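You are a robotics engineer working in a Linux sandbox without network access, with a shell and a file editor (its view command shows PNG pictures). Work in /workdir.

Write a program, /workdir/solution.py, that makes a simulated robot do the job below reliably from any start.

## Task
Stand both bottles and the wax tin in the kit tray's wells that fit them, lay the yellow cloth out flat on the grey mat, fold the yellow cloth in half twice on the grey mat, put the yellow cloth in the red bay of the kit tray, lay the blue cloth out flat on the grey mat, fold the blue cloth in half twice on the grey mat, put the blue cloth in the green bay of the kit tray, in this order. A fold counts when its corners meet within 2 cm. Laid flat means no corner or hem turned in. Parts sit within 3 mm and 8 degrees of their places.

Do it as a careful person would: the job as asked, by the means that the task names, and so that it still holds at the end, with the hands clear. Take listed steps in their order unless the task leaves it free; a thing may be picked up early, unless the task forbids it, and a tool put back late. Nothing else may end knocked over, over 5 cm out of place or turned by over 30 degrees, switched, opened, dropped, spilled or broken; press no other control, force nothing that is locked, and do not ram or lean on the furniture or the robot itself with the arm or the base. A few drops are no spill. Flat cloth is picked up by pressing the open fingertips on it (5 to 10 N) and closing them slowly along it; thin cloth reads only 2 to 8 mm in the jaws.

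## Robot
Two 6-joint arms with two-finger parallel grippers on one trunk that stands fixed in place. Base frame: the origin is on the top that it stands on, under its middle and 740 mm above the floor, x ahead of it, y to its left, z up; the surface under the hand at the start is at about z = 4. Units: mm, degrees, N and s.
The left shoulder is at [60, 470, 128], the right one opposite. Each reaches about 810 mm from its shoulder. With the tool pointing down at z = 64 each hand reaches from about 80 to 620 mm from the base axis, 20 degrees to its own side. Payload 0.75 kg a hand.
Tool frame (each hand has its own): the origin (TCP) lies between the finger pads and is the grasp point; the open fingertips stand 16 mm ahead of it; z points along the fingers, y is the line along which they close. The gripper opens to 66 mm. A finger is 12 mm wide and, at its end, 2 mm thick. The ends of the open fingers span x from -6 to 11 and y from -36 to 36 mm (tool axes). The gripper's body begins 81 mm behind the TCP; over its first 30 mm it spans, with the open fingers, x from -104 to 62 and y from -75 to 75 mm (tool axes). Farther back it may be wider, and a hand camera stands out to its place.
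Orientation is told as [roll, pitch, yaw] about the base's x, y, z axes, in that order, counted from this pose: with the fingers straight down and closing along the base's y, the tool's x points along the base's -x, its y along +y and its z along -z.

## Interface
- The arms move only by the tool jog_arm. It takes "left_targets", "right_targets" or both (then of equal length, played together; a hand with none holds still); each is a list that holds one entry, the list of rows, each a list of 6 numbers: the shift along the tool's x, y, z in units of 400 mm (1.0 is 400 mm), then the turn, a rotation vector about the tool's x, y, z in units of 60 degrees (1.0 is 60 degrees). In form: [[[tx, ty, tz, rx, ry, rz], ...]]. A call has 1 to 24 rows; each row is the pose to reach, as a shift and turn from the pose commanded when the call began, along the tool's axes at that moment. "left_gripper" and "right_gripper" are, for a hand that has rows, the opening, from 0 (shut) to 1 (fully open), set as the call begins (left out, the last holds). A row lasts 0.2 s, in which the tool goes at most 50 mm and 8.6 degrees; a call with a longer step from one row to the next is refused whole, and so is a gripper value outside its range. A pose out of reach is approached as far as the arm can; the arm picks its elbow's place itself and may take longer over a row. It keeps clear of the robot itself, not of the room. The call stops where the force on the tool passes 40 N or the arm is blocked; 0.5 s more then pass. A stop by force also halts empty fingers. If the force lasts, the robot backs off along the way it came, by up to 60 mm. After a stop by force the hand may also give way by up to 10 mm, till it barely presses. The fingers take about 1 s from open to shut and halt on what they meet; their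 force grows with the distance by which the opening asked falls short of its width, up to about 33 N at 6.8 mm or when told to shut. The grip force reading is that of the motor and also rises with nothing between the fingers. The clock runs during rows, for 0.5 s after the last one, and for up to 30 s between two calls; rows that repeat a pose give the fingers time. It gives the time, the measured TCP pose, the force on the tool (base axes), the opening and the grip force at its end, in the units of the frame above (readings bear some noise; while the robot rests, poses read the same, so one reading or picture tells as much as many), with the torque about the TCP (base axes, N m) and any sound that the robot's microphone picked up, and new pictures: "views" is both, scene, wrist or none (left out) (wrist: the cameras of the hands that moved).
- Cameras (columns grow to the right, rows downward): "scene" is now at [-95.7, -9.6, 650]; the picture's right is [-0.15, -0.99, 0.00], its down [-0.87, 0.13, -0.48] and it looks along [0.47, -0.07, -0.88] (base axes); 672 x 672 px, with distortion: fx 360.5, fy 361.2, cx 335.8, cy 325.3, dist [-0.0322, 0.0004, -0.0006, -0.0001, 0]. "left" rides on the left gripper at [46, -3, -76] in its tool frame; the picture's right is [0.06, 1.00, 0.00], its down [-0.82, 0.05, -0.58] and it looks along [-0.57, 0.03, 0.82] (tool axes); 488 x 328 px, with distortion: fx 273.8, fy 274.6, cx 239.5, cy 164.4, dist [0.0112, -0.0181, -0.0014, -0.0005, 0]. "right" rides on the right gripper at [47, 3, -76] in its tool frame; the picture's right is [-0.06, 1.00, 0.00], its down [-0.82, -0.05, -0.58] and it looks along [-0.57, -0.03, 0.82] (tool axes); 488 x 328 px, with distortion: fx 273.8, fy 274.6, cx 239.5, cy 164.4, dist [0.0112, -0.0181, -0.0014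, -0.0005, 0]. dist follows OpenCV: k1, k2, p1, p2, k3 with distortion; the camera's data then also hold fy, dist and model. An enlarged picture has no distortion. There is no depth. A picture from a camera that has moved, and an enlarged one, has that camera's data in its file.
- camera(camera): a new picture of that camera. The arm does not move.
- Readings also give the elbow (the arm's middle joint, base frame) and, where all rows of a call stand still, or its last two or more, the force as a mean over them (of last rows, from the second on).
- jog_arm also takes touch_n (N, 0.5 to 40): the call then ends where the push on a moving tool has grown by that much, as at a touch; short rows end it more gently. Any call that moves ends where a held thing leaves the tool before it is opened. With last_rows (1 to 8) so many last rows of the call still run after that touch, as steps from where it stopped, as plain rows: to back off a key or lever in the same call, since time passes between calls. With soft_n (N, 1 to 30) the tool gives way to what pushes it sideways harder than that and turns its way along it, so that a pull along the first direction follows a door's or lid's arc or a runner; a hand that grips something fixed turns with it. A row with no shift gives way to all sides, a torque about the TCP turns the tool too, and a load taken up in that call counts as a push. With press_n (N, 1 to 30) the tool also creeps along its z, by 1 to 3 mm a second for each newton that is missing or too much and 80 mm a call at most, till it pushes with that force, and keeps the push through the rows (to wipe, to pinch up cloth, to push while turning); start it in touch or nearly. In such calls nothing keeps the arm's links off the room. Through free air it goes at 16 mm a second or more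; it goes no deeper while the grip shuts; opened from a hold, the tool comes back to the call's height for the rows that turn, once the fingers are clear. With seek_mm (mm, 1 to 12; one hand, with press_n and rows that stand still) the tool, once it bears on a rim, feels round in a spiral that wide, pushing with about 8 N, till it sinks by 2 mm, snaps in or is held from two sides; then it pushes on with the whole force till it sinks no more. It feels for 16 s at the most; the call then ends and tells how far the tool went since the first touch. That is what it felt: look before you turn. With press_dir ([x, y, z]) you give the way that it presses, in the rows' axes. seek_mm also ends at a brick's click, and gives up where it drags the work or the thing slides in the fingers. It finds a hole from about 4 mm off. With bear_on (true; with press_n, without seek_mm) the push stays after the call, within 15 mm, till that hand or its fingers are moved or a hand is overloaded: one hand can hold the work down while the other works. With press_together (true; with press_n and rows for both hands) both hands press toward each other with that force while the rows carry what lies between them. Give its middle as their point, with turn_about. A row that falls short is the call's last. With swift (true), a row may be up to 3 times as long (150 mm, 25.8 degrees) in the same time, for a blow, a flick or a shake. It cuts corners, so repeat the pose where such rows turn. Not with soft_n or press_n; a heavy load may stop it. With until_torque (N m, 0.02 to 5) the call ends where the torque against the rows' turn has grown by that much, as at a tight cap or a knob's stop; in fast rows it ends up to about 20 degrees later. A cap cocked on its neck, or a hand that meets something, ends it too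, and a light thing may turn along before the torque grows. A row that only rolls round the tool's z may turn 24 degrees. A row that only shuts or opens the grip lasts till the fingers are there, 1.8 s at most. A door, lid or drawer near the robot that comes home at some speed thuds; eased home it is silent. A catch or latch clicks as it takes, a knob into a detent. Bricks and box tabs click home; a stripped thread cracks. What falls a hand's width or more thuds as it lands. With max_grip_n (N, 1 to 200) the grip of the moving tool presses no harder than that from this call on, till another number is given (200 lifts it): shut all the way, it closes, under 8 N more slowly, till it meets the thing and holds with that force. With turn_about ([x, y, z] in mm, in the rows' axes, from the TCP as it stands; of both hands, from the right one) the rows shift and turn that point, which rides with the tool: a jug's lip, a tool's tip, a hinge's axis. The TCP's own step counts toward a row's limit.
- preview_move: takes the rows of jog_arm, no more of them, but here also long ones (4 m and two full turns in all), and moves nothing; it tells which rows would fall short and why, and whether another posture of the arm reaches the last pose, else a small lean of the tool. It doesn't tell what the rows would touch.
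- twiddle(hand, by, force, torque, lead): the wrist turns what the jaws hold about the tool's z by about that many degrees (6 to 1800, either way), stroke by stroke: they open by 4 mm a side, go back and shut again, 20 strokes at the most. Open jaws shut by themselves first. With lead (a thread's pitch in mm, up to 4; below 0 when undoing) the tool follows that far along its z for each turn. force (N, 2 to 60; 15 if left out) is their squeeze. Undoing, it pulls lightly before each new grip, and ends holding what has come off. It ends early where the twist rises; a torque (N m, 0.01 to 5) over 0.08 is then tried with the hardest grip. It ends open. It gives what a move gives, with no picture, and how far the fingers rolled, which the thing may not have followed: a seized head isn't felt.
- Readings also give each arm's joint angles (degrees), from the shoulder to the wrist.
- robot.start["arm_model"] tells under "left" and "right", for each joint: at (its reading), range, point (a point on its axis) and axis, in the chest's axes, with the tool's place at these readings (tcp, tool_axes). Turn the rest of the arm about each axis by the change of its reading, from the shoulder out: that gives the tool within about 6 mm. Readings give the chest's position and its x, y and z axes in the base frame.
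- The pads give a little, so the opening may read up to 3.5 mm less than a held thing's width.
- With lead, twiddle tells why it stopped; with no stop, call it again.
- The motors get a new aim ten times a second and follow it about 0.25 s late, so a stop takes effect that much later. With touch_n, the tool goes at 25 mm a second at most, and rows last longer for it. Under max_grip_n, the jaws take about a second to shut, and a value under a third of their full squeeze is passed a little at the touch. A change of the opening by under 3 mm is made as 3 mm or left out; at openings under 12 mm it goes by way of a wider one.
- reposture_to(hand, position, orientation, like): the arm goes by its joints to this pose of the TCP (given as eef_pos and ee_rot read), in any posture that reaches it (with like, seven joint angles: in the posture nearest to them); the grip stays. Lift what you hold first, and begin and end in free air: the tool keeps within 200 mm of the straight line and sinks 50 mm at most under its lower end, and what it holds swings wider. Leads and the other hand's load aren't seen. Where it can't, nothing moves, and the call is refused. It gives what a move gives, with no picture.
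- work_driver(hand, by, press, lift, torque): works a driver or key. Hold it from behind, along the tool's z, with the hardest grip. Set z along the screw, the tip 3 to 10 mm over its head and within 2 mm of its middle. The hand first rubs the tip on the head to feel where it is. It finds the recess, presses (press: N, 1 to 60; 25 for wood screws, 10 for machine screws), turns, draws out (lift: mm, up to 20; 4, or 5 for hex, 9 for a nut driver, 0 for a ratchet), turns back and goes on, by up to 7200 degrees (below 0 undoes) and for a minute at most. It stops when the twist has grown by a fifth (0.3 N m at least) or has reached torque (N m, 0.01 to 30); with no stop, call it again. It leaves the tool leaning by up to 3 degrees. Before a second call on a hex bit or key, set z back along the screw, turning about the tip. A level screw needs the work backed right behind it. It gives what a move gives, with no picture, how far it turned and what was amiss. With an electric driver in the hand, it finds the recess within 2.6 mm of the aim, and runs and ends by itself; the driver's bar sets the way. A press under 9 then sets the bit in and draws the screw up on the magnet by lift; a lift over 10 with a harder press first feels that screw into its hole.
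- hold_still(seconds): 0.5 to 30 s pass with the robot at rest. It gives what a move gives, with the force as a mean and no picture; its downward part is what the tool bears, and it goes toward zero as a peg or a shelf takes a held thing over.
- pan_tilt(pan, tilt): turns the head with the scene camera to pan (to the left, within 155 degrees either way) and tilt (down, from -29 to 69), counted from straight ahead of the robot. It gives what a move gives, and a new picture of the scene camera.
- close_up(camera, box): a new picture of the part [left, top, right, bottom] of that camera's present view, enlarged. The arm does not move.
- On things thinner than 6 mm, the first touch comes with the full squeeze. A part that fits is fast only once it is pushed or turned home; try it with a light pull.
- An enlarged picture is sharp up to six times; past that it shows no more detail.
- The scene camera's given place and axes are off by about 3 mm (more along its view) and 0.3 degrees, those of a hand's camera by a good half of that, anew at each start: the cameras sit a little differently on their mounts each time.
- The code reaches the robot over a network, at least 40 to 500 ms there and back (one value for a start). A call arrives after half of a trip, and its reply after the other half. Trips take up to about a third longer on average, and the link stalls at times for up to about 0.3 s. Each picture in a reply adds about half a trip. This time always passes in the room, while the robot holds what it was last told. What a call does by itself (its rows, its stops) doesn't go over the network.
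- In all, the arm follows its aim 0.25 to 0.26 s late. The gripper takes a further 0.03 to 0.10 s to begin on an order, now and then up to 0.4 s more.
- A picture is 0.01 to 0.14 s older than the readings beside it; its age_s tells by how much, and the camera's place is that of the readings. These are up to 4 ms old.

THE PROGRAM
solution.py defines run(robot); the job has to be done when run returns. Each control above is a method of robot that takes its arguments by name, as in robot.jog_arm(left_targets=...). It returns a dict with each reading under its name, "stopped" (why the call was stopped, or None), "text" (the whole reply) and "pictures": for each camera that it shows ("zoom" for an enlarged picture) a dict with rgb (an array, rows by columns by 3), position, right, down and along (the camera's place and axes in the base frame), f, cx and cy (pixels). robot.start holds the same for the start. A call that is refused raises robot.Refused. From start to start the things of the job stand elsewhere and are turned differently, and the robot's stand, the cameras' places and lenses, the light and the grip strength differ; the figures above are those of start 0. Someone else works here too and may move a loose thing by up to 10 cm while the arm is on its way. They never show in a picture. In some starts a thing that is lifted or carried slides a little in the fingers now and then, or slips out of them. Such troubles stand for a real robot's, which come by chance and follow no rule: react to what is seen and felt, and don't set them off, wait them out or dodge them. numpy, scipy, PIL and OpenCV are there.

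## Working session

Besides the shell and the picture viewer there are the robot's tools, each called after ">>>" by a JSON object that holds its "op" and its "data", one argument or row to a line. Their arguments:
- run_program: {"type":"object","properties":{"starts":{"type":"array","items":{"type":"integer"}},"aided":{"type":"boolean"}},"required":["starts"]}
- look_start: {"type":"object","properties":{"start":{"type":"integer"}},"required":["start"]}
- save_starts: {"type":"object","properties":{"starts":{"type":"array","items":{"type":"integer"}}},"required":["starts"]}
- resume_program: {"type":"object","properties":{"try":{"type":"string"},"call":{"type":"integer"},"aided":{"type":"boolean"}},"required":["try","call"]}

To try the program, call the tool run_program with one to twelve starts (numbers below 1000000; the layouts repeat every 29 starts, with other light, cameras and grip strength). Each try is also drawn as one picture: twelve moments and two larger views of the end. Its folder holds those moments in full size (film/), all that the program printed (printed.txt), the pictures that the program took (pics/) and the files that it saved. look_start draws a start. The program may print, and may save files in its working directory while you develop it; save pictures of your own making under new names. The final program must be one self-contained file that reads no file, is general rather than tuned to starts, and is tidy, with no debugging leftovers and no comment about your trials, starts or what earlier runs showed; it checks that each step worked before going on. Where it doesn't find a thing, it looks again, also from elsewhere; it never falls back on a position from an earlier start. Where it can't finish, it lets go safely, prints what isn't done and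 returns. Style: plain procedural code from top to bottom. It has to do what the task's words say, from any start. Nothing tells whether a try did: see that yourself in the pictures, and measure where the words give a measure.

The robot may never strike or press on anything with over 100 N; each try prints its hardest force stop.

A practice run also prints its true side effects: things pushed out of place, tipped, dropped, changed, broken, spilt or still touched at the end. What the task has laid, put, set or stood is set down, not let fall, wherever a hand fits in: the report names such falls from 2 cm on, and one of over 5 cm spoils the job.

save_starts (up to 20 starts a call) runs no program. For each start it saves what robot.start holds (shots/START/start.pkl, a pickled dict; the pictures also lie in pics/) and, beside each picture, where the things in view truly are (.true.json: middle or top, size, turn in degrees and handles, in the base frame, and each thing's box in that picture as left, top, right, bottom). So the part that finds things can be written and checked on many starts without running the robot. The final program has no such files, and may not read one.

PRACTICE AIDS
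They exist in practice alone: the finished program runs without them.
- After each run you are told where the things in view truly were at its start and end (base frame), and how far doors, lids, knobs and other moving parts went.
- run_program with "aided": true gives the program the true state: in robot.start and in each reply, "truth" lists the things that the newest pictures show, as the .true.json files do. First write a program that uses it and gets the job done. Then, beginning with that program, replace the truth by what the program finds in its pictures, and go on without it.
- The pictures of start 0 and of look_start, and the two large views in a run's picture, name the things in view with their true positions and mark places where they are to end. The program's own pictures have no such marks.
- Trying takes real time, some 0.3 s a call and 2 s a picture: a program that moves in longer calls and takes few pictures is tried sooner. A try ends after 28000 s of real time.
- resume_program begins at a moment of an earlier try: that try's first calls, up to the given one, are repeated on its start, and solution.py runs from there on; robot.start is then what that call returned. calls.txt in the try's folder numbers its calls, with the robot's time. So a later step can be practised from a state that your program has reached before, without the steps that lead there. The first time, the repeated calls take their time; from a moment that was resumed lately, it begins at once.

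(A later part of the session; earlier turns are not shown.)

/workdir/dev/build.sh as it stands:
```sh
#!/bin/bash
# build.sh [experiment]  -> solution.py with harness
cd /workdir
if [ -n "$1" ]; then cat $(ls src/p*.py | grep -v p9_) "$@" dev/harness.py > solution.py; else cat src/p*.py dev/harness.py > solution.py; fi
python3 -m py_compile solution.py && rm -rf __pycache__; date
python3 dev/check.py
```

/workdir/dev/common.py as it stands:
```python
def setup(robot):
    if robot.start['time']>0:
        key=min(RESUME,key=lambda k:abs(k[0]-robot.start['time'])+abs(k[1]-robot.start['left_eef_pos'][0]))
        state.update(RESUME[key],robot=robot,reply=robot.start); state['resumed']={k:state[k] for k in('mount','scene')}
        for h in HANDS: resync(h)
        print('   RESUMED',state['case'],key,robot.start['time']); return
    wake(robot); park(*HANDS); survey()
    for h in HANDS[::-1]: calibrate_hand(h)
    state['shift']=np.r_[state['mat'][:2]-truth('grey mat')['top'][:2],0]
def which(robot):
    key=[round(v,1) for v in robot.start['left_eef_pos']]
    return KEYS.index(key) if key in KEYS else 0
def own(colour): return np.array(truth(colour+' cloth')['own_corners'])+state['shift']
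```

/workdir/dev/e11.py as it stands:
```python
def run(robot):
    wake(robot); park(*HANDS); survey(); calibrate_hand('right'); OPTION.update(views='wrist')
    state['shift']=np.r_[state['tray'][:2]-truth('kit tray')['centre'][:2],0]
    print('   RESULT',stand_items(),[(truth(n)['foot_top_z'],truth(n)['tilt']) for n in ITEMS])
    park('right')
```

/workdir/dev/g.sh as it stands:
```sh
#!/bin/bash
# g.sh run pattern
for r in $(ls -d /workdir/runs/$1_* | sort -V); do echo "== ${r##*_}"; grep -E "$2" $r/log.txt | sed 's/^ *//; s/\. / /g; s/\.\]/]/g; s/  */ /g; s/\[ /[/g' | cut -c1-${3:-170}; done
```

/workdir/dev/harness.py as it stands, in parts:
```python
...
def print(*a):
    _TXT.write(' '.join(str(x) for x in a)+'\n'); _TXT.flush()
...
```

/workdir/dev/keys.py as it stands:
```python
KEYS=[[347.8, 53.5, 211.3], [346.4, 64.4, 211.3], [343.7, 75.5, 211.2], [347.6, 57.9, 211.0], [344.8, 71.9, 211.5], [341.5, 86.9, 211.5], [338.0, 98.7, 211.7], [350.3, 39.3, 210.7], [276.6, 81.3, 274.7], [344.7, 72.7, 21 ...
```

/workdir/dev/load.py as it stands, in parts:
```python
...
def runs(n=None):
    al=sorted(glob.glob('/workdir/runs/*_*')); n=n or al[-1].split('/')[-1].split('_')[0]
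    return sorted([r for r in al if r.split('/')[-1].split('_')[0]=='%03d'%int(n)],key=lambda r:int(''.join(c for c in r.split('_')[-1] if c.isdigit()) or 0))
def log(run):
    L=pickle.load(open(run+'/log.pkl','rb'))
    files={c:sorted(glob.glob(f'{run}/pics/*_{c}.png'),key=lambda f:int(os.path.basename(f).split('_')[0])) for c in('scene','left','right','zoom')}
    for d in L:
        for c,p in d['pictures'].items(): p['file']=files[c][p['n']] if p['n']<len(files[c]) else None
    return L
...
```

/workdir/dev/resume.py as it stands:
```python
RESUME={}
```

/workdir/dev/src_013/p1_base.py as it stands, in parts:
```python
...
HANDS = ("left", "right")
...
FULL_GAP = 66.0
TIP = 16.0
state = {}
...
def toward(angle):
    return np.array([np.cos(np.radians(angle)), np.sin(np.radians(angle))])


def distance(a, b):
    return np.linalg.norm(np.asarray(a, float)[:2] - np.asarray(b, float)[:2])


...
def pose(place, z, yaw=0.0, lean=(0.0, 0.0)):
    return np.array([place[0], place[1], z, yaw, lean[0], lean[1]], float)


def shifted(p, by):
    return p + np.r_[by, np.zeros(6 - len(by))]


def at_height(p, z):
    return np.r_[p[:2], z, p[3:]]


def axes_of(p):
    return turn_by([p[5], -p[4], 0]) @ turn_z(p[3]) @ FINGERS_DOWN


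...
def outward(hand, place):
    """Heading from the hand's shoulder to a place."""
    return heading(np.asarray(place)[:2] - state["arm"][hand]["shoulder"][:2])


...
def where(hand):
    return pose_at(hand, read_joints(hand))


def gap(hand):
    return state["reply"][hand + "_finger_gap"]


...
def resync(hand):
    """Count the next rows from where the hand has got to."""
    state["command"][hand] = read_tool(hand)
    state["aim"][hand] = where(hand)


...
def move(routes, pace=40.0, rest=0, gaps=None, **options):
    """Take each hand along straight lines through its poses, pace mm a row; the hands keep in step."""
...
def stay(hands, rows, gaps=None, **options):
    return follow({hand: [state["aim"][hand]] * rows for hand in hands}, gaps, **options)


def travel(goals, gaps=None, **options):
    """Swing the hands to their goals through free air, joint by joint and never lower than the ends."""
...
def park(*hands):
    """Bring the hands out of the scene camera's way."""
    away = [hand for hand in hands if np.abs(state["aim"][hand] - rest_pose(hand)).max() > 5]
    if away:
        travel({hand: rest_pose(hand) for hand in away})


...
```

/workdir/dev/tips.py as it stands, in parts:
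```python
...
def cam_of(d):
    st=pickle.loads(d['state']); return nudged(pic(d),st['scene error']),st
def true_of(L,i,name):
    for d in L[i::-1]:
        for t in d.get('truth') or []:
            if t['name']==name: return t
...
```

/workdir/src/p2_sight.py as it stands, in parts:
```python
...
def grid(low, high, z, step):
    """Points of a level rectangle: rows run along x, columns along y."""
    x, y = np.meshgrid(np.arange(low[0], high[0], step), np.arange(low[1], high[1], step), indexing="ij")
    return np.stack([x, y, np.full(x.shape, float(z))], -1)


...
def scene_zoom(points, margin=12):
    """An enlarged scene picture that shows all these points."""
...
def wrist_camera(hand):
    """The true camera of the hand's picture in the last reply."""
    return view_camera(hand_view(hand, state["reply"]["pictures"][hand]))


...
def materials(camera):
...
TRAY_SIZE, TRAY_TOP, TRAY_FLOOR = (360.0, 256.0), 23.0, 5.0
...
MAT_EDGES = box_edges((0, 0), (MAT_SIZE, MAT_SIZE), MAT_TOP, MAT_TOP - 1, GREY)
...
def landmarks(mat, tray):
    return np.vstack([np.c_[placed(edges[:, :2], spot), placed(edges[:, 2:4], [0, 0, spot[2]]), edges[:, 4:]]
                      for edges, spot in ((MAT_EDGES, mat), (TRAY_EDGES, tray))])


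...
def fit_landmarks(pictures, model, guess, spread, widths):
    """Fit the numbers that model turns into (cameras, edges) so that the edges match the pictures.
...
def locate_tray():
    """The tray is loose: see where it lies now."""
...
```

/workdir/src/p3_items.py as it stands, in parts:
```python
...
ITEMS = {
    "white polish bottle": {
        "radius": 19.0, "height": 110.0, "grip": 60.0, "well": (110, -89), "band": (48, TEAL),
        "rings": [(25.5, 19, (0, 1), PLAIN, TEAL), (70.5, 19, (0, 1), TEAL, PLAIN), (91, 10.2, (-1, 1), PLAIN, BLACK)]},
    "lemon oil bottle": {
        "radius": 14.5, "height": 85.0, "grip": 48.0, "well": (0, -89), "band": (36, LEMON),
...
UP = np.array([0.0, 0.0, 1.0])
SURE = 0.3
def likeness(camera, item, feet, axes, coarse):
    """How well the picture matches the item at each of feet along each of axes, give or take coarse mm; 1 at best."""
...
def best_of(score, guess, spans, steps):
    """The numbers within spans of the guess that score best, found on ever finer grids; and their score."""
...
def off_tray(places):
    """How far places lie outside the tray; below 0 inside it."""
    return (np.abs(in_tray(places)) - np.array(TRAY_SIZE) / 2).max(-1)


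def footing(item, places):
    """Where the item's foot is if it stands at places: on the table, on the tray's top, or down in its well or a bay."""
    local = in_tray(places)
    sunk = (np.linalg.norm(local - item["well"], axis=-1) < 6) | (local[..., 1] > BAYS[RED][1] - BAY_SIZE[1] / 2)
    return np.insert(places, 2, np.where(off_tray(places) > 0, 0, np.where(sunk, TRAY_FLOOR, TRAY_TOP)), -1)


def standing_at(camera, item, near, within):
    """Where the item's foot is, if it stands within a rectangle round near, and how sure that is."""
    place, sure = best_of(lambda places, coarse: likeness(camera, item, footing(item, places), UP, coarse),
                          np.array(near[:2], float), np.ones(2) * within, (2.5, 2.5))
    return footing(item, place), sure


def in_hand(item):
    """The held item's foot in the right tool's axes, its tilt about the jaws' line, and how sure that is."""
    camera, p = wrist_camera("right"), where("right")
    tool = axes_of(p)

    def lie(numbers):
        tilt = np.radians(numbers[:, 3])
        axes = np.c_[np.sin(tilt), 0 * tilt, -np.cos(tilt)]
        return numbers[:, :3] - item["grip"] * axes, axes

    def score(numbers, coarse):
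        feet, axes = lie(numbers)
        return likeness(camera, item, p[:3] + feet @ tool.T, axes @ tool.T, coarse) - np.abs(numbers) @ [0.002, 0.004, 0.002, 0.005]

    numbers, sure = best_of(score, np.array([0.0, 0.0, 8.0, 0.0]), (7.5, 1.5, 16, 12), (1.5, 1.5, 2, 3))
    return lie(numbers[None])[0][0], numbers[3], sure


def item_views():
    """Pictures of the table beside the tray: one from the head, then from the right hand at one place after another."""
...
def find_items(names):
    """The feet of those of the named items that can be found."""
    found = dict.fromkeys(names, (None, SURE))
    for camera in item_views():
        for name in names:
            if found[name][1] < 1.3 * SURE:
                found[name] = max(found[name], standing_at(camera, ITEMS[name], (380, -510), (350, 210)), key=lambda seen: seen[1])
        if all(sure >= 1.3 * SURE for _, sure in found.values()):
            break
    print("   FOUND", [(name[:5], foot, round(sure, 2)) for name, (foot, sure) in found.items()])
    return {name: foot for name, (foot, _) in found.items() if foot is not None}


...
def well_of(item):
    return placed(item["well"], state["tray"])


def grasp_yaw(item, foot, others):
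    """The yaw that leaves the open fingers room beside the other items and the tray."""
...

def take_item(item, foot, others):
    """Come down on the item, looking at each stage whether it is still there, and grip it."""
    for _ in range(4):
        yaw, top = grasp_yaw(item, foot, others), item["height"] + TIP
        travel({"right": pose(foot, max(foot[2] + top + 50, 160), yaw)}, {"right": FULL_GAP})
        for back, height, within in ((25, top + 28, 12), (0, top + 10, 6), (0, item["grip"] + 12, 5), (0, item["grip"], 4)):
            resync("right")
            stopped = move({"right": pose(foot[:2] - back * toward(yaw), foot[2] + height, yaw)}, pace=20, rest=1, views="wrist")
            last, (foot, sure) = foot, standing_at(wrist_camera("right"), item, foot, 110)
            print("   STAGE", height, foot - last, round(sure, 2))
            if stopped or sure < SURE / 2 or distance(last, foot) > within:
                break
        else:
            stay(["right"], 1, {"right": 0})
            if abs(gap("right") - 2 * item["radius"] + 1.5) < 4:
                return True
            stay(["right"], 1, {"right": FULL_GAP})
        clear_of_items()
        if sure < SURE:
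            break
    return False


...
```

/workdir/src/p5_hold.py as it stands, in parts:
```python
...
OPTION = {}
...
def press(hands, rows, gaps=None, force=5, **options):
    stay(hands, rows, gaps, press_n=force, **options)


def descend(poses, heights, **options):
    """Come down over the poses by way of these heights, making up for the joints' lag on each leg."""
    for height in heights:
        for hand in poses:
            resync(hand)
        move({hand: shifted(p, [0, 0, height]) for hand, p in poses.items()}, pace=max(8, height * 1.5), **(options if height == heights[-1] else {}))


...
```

```bash
cd /workdir; python3 - <<'E'
s=open('/workdir/src/p3_items.py').read()
s=s[:s.index("def take_item(")]
s=s.replace('''def standing_at(camera, item, near, within):
    """Where the item's foot is, if it stands within a rectangle round near, and how sure that is."""
    place, sure = best_of(lambda places, coarse: likeness(camera, item, footing(item, places), UP, coarse),
                          np.array(near[:2], float), np.ones(2) * within, (2.5, 2.5))
    return footing(item, place), sure
''','''def standing_at(camera, item, near, within, z=None):
    """Where the item's foot is, if it stands within a rectangle round near, and how sure that is."""
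    def feet(places):
        return footing(item, places) if z is None else np.insert(places, 2, z, -1)

    place, sure = best_of(lambda places, coarse: likeness(camera, item, feet(places), UP, coarse),
                          np.array(near[:2], float), np.ones(2) * within, (2.5, 2.5))
    return feet(place), sure
''')
s=s.replace('''    numbers, sure = best_of(score, np.array([0.0, 0.0, 8.0, 0.0]), (7.5, 1.5, 16, 12), (1.5, 1.5, 2, 3))''',
'''    slide = min(0.3 * item["height"], 30)
    numbers, sure = best_of(score, np.array([0.0, 0.0, slide - 6, 0.0]), (7.5, 1.5, slide, 18), (1.5, 1.5, 2, 3))''')
s=s.replace("np.abs(numbers) @ [0.002, 0.004, 0.002, 0.005]","np.abs(numbers) @ [0.002, 0.004, 0.001, 0.004]")
s+='''def grips(item):
    """Whether the jaws are closed on the item's body."""
    return abs(gap("right") - 2 * item["radius"] + 1.5) < 4


def centre(p, point=(0, 0, 0), within=1.2):
    """Move to pose p and correct the hand until a point of the tool is over the place that it has at p."""
    for _ in range(5):
        resync("right")
        move({"right": p}, pace=12)
        here = where("right")
        if distance(here[:3] + axes_of(here) @ point, p[:3] + axes_of(p) @ point) < within:
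            break


def clear_of_items(item):
    """Open the jaws a little wider than the item and draw the hand up."""
    stay(["right"], 2, {"right": min(2 * item["radius"] + 18, FULL_GAP)})
    resync("right")
    move({"right": at_height(state["aim"]["right"], max(state["aim"]["right"][2], 170))}, pace=25)


def take_item(item, foot, others):
    """Come down on the item, looking at each stage whether it is still there, and grip it."""
    for _ in range(4):
        yaw, top = grasp_yaw(item, foot, others), item["height"] + TIP
        travel({"right": pose(foot, max(foot[2] + top + 50, 160), yaw)}, {"right": FULL_GAP})
        for back, height, within in ((25, top + 28, 12), (0, top + 10, 6), (0, item["grip"] + 8, 5)):
            resync("right")
            stopped = move({"right": pose(foot[:2] - back * toward(yaw), foot[2] + height, yaw)}, pace=20, rest=1, views="wrist")
            last, (foot, sure) = foot, standing_at(wrist_camera("right"), item, foot, 110)
            print("   STAGE", height, foot - last, round(sure, 2))
            if stopped or sure < SURE / 2 or distance(last, foot) > within:
                break
        else:
            centre(pose(foot, foot[2] + item["grip"], yaw), within=2)
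            stay(["right"], 1, {"right": 0}, views=OPTION.get("views"))
            if grips(item):
                return True
        clear_of_items(item)
        if sure < SURE:
            break
    return False


def crowded(points, others, room, ends=()):
    """By how much each point lacks room from the other items and the arm's base; no more is asked than the ends have."""
    obstacles = [(foot[:2], ITEMS[name]["radius"] + room) for name, foot in others.items()]
    lacks = [min([need] + [distance(end, place) for end in ends]) - np.linalg.norm(points - place, axis=-1)
             for place, need in obstacles + [(state["arm"]["right"]["shoulder"][:2], 150)]]
    return np.max(lacks + [np.linalg.norm(points - state["arm"]["right"]["shoulder"][:2], axis=-1) - 600], 0).clip(0)


BESIDE_TRAY = grid((120, -660), (700, -260), 0, 15).reshape(-1, 3)[:, :2]


def carry_item(item, others):
    """Bring the held item over its well, low down if there is a way round the others. False if it slips."""
    start, well = where("right"), well_of(item)
    share = np.linspace(0, 1, 25)[:, None, None]
    ways = np.vstack([start[:2] + share * (BESIDE_TRAY - start[:2]), BESIDE_TRAY + share * (well - BESIDE_TRAY)])
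    tight = crowded(ways, others, 52, (start, well)).max(0)
    best = np.argmin(np.linalg.norm(BESIDE_TRAY - start[:2], axis=1) + np.linalg.norm(BESIDE_TRAY - well, axis=1) + 40 * tight)
    z = item["grip"] + (50 if tight[best] < 6 else 135)
    for route in (at_height(start, z), at_height(start, z), [pose(BESIDE_TRAY[best], z, start[3]), pose(well, z, outward("right", well))]):
        resync("right")
        if move({"right": route}, pace=22) or not grips(item):
            return False
    return True


def upright_over(item, foot):
    """The pose at which the held item stands upright at foot, and its foot in the tool's axes; as it now lies in the jaws."""
    stay(["right"], 1, views="wrist")
    held, tilt, sure = in_hand(item)
    yaw = outward("right", foot)
    p = pose(foot, foot[2], yaw, -tilt * toward(yaw))
    print("   HELD", held, tilt, round(sure, 2))
    return shifted(p, -axes_of(p) @ (held * [1, 0, 1])), held * [1, 0, 1]


def insert_item(item):
    """Lower the held item into its well; where it comes to rest on the rim, lift it and aim anew."""
    for _ in range(2):
        rim, foot = upright_over(item, np.r_[well_of(item), TRAY_TOP])
        for height, within in ((18, 6), (10, 2), (4, 1.2)):
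            centre(shifted(rim, [0, 0, height]), foot, within)
        stay(["right"], 1, views="wrist")
        for height in (-1, -8):
            resync("right")
            move({"right": shifted(rim, [0, 0, height])}, pace=4)
        if where("right")[2] < rim[2] - 4 or not grips(item):
            press(["right"], 7, force=4, views=OPTION.get("views"))
            return True
        resync("right")
        move({"right": shifted(rim, [0, 0, 34])}, pace=15)
        locate_tray()
    return False


def put_aside(item, others):
    """Stand the held item on the nearest free part of the table."""
    here = where("right")
    cost = np.linalg.norm(BESIDE_TRAY - here[:2], axis=1) + 20 * crowded(BESIDE_TRAY, others, 60)
    spot = BESIDE_TRAY[np.argmin(cost + 20 * (item["radius"] + 18 - off_tray(BESIDE_TRAY)).clip(0))]
    resync("right")
    move({"right": shifted(here, [0, 0, 25])}, pace=12)
    down, _ = upright_over(item, np.r_[spot, 0])
    move({"right": [np.r_[here[:2], down[2] + 42, down[3:]], shifted(down, [0, 0, 42])]}, pace=15)
    descend({"right": down}, (20, 5))
    press(["right"], 5, force=3)


def stand_item(item, foot, others):
    """Take an item to its well. False if it has been left somewhere else."""
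    locate_tray()
    if not take_item(item, foot, others):
        return False
    inserted = carry_item(item, others) and insert_item(item)
    if not inserted and gap("right") > 10:
        put_aside(item, others)
    clear_of_items(item)
    return inserted


def reseat(item):
    """Centre an item that is caught on its well's rim, by closing the jaws on it one way and then the other."""
    well = well_of(item)
    for yaw in (outward("right", well) + 85, outward("right", well)):
        p = pose(well, TRAY_FLOOR + item["grip"] + 5, yaw)
        travel({"right": at_height(p, 170)}, {"right": FULL_GAP})
        descend({"right": p}, (item["height"] - item["grip"] + 45, 25))
        centre(p)
        stay(["right"], 1, {"right": 0})
        press(["right"], 4, force=4)
        clear_of_items(item)


def off_wells():
    """For each item, how far it is seen from standing on the floor of its well."""
    park(*HANDS)
    locate_tray()
    wells = np.array([well_of(item) for item in ITEMS.values()])
    camera = scene_zoom(np.vstack([np.insert(wells, 2, z, 1) for z in (0, 110)]), 20)
    seen = {name: standing_at(camera, item, well_of(item), 30, TRAY_FLOOR) for name, item in ITEMS.items()}
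    print("   INWELL", [((seen[name][0][:2] - well_of(item)).round(1).tolist(), round(float(seen[name][1]), 2)) for name, item in ITEMS.items()])
    return {name: distance(foot, well_of(ITEMS[name])) if sure > SURE else np.inf for name, (foot, sure) in seen.items()}


def stand_items():
    """Stand the bottles and the tin in their wells, the tallest first. Returns those that are not in."""
    off, reseated = dict.fromkeys(ITEMS, np.inf), []
    for _ in range(6):
        for name in [name for name in ITEMS if 2.8 < off[name] < 24 and reseated.count(name) < 2]:
            reseat(ITEMS[name])
            reseated.append(name)
            off[name] = 0
        feet = find_items([name for name in ITEMS if off[name] > 4])
        feet.update({name: np.r_[well_of(item), TRAY_FLOOR] for name, item in ITEMS.items() if off[name] <= 4})
        for name in [name for name in ITEMS if name in feet and off[name] > 4]:
            if not stand_item(ITEMS[name], feet.pop(name), feet):
                break
            feet[name] = np.r_[well_of(ITEMS[name]), TRAY_FLOOR]
        off = off_wells()
        if max(off.values()) <= 2.8:
            break
    return [name for name in ITEMS if off[name] > 4]
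'''
s=s.replace('''    found = dict.fromkeys(names, (None, SURE))
    for camera in item_views():''','''    found = dict.fromkeys(names, (None, SURE))
    for camera in item_views() if names else ():''')
open('/workdir/src/p3_items.py','w').write(s)
E
cat > dev/t18.py <<'E'
from tips import *
# scene check of seating on run 17's last zoom
for r in runs(17):
    L=log(r); cam,st=cam_of(L[-1]); state.update(st); T=true_of(L,len(L)-1,'kit tray')
    tr=np.r_[np.array(T['centre'])[:2]+st['shift'][:2],T['yaw']+90]
    state['tray']=fit_landmarks([(*materials(cam), None)], lambda x: ([cam], landmarks(state["mat"], x)[len(MAT_EDGES):]),tr, [30, 30, 10], (30, 12, 6, 3))[0]
    print(r[-7:],*[((lambda f,s:((f[:2]-well_of(it)).round(1),round(float(s),2)))(*standing_at(cam,it,well_of(it),30,5)),true_of(L,len(L)-1,n)['tilt']) for n,it in ITEMS.items()])
E
python3 dev/t18.py | sed 's/array//g; s/  */ /g'; dev/build.sh dev/keys.py dev/resume.py dev/common.py dev/e11.py
```

```text
_start1 ((([-5.3, -6.2]), 0.21), 25) ((([ 0.3, -0.9]), 0.71), 0) ((([ 7.5, -5.3]), 0.28), 30)
_start4 ((([ 0.6, -0.6]), 0.77), 0) ((([ 0.3, -0.9]), 0.67), 0) ((([-0.3, -1.6]), 0.85), 0)
_start5 ((([-0.3, 0.3]), 0.74), 0) ((([ 0.6, -0.9]), 0.66), 0) ((([ 0. , -1.6]), 0.82), 0)
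_start8 ((([-1.6, -0.6]), 0.81), 0) ((([ 0.9, -0.6]), 0.71), 0) ((([-16.9, 17.5]), 0.21), 0)
start10 ((([0.3, 0. ]), 0.79), 0) ((([ 0.3, -1.2]), 0.68), 0) ((([ 1.6, -1.9]), 0.85), 0)
start13 ((([ 0.3, -0.9]), 0.84), 0) ((([ 0. , -0.9]), 0.71), 0) ((([ 1.2, -0.6]), 0.87), 0)
start14 ((([ 0. , -0.9]), 0.73), 0) ((([-22.2, 21.9]), 0.21), 0) ((([-12.5, 15. ]), 0.13), 0)
start17 ((([-0.3, 0.3]), 0.79), 0) ((([ 0.6, -0.3]), 0.69), 0) ((([ 0.3, -0.6]), 0.86), 0)
start18 ((([0. , 0.3]), 0.7), 0) ((([ 0.6, -0.3]), 0.62), 0) ((([ 0.6, -0.6]), 0.81), 0)
start24 ((([ 0.3, -0.3]), 0.82), 0) ((([ 1.2, -0.6]), 0.67), 0) ((([ 1.2, -0.6]), 0.8), 0)
start26 ((([0.3, 0. ]), 0.82), 0) ((([ 1.2, -0.9]), 0.71), 0) ((([-0.3, -1.6]), 0.86), 0)
start28 ((([-8.1, 14.1]), 0.26), 15) ((([14.1, 17.2]), 0.13), 0) ((([-10.6, 15.3]), 0.19), 0)
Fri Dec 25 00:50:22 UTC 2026
undefined: set()
```

```bash
cd /workdir; python3 - <<'E'
s=open('/workdir/src/p3_items.py').read()
s=s.replace('''    return {name: distance(foot, well_of(ITEMS[name])) if sure > SURE else np.inf for name, (foot, sure) in seen.items()}''','''    return {name: distance(foot, well_of(ITEMS[name])) + 30 * max(1.5 * SURE - sure, 0) for name, (foot, sure) in seen.items()}''')
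s=s.replace("2.8 < off[name] < 24 and","2.8 < off[name] < 22 and")
open('/workdir/src/p3_items.py','w').write(s)
E
dev/g.sh 016 "PAT" 110 | grep -v "^==" | awk '{print $2,$5,"z",$7,$8,"miss",$10,$11,"off",$13,$14}' | head -50 | paste - - ; python3 dev/s.py 13 8 180 fold_across
```

```text
out 0 z 17.0 15.0 miss 8 7 off 4 4	out 2 z 16.0 12.0 miss 7 1 off 17 7
out 3 z 19.0 14.0 miss 9 2 off 15 4	out 3 z 5.0 3.0 miss 12 13 off 11 13
in 3 z 3.0 3.0 miss 13 16 off 13 16	out 3 z 3.0 1.0 miss 16 14 off 16 14
out 1 z 11.0 8.0 miss 11 10 off 14 13	in 1 z 8.0 8.0 miss 10 8 off 13 8
out 2 z 16.0 16.0 miss 9 10 off 6 7	out 3 z 9.0 7.0 miss 15 19 off 20 21
in 3 z 7.0 5.0 miss 19 20 off 21 31	out 3 z 5.0 5.0 miss 20 27 off 31 37
out 0 z 21.0 17.0 miss 4 2 off 10 6	out 3 z 5.0 5.0 miss 10 10 off 13 13
out 0 z 14.0 12.0 miss 6 6 off 5 5	out 3 z 12.0 8.0 miss 13 14 off 12 14
in 3 z 8.0 10.0 miss 14 14 off 14 17	out 3 z 10.0 10.0 miss 14 17 off 17 19
out 0 z 19.0 13.0 miss 2 4 off 10 11	out 1 z 15.0 15.0 miss 3 3 off 10 10
out 1 z 5.0 1.0 miss 17 16 off 20 24	in 1 z 1.0 1.0 miss 16 14 off 24 26
out 1 z 1.0 1.0 miss 14 17 off 26 22	out 3 z 9.0 1.0 miss 14 13 off 14 16
in 3 z 1.0 1.0 miss 13 16 off 16 23	out 3 z 1.0 1.0 miss 16 14 off 23 22
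out 2 z 13.0 10.0 miss 3 3 off 11 9	out 0 z 13.0 13.0 miss 3 4 off 3 3
```

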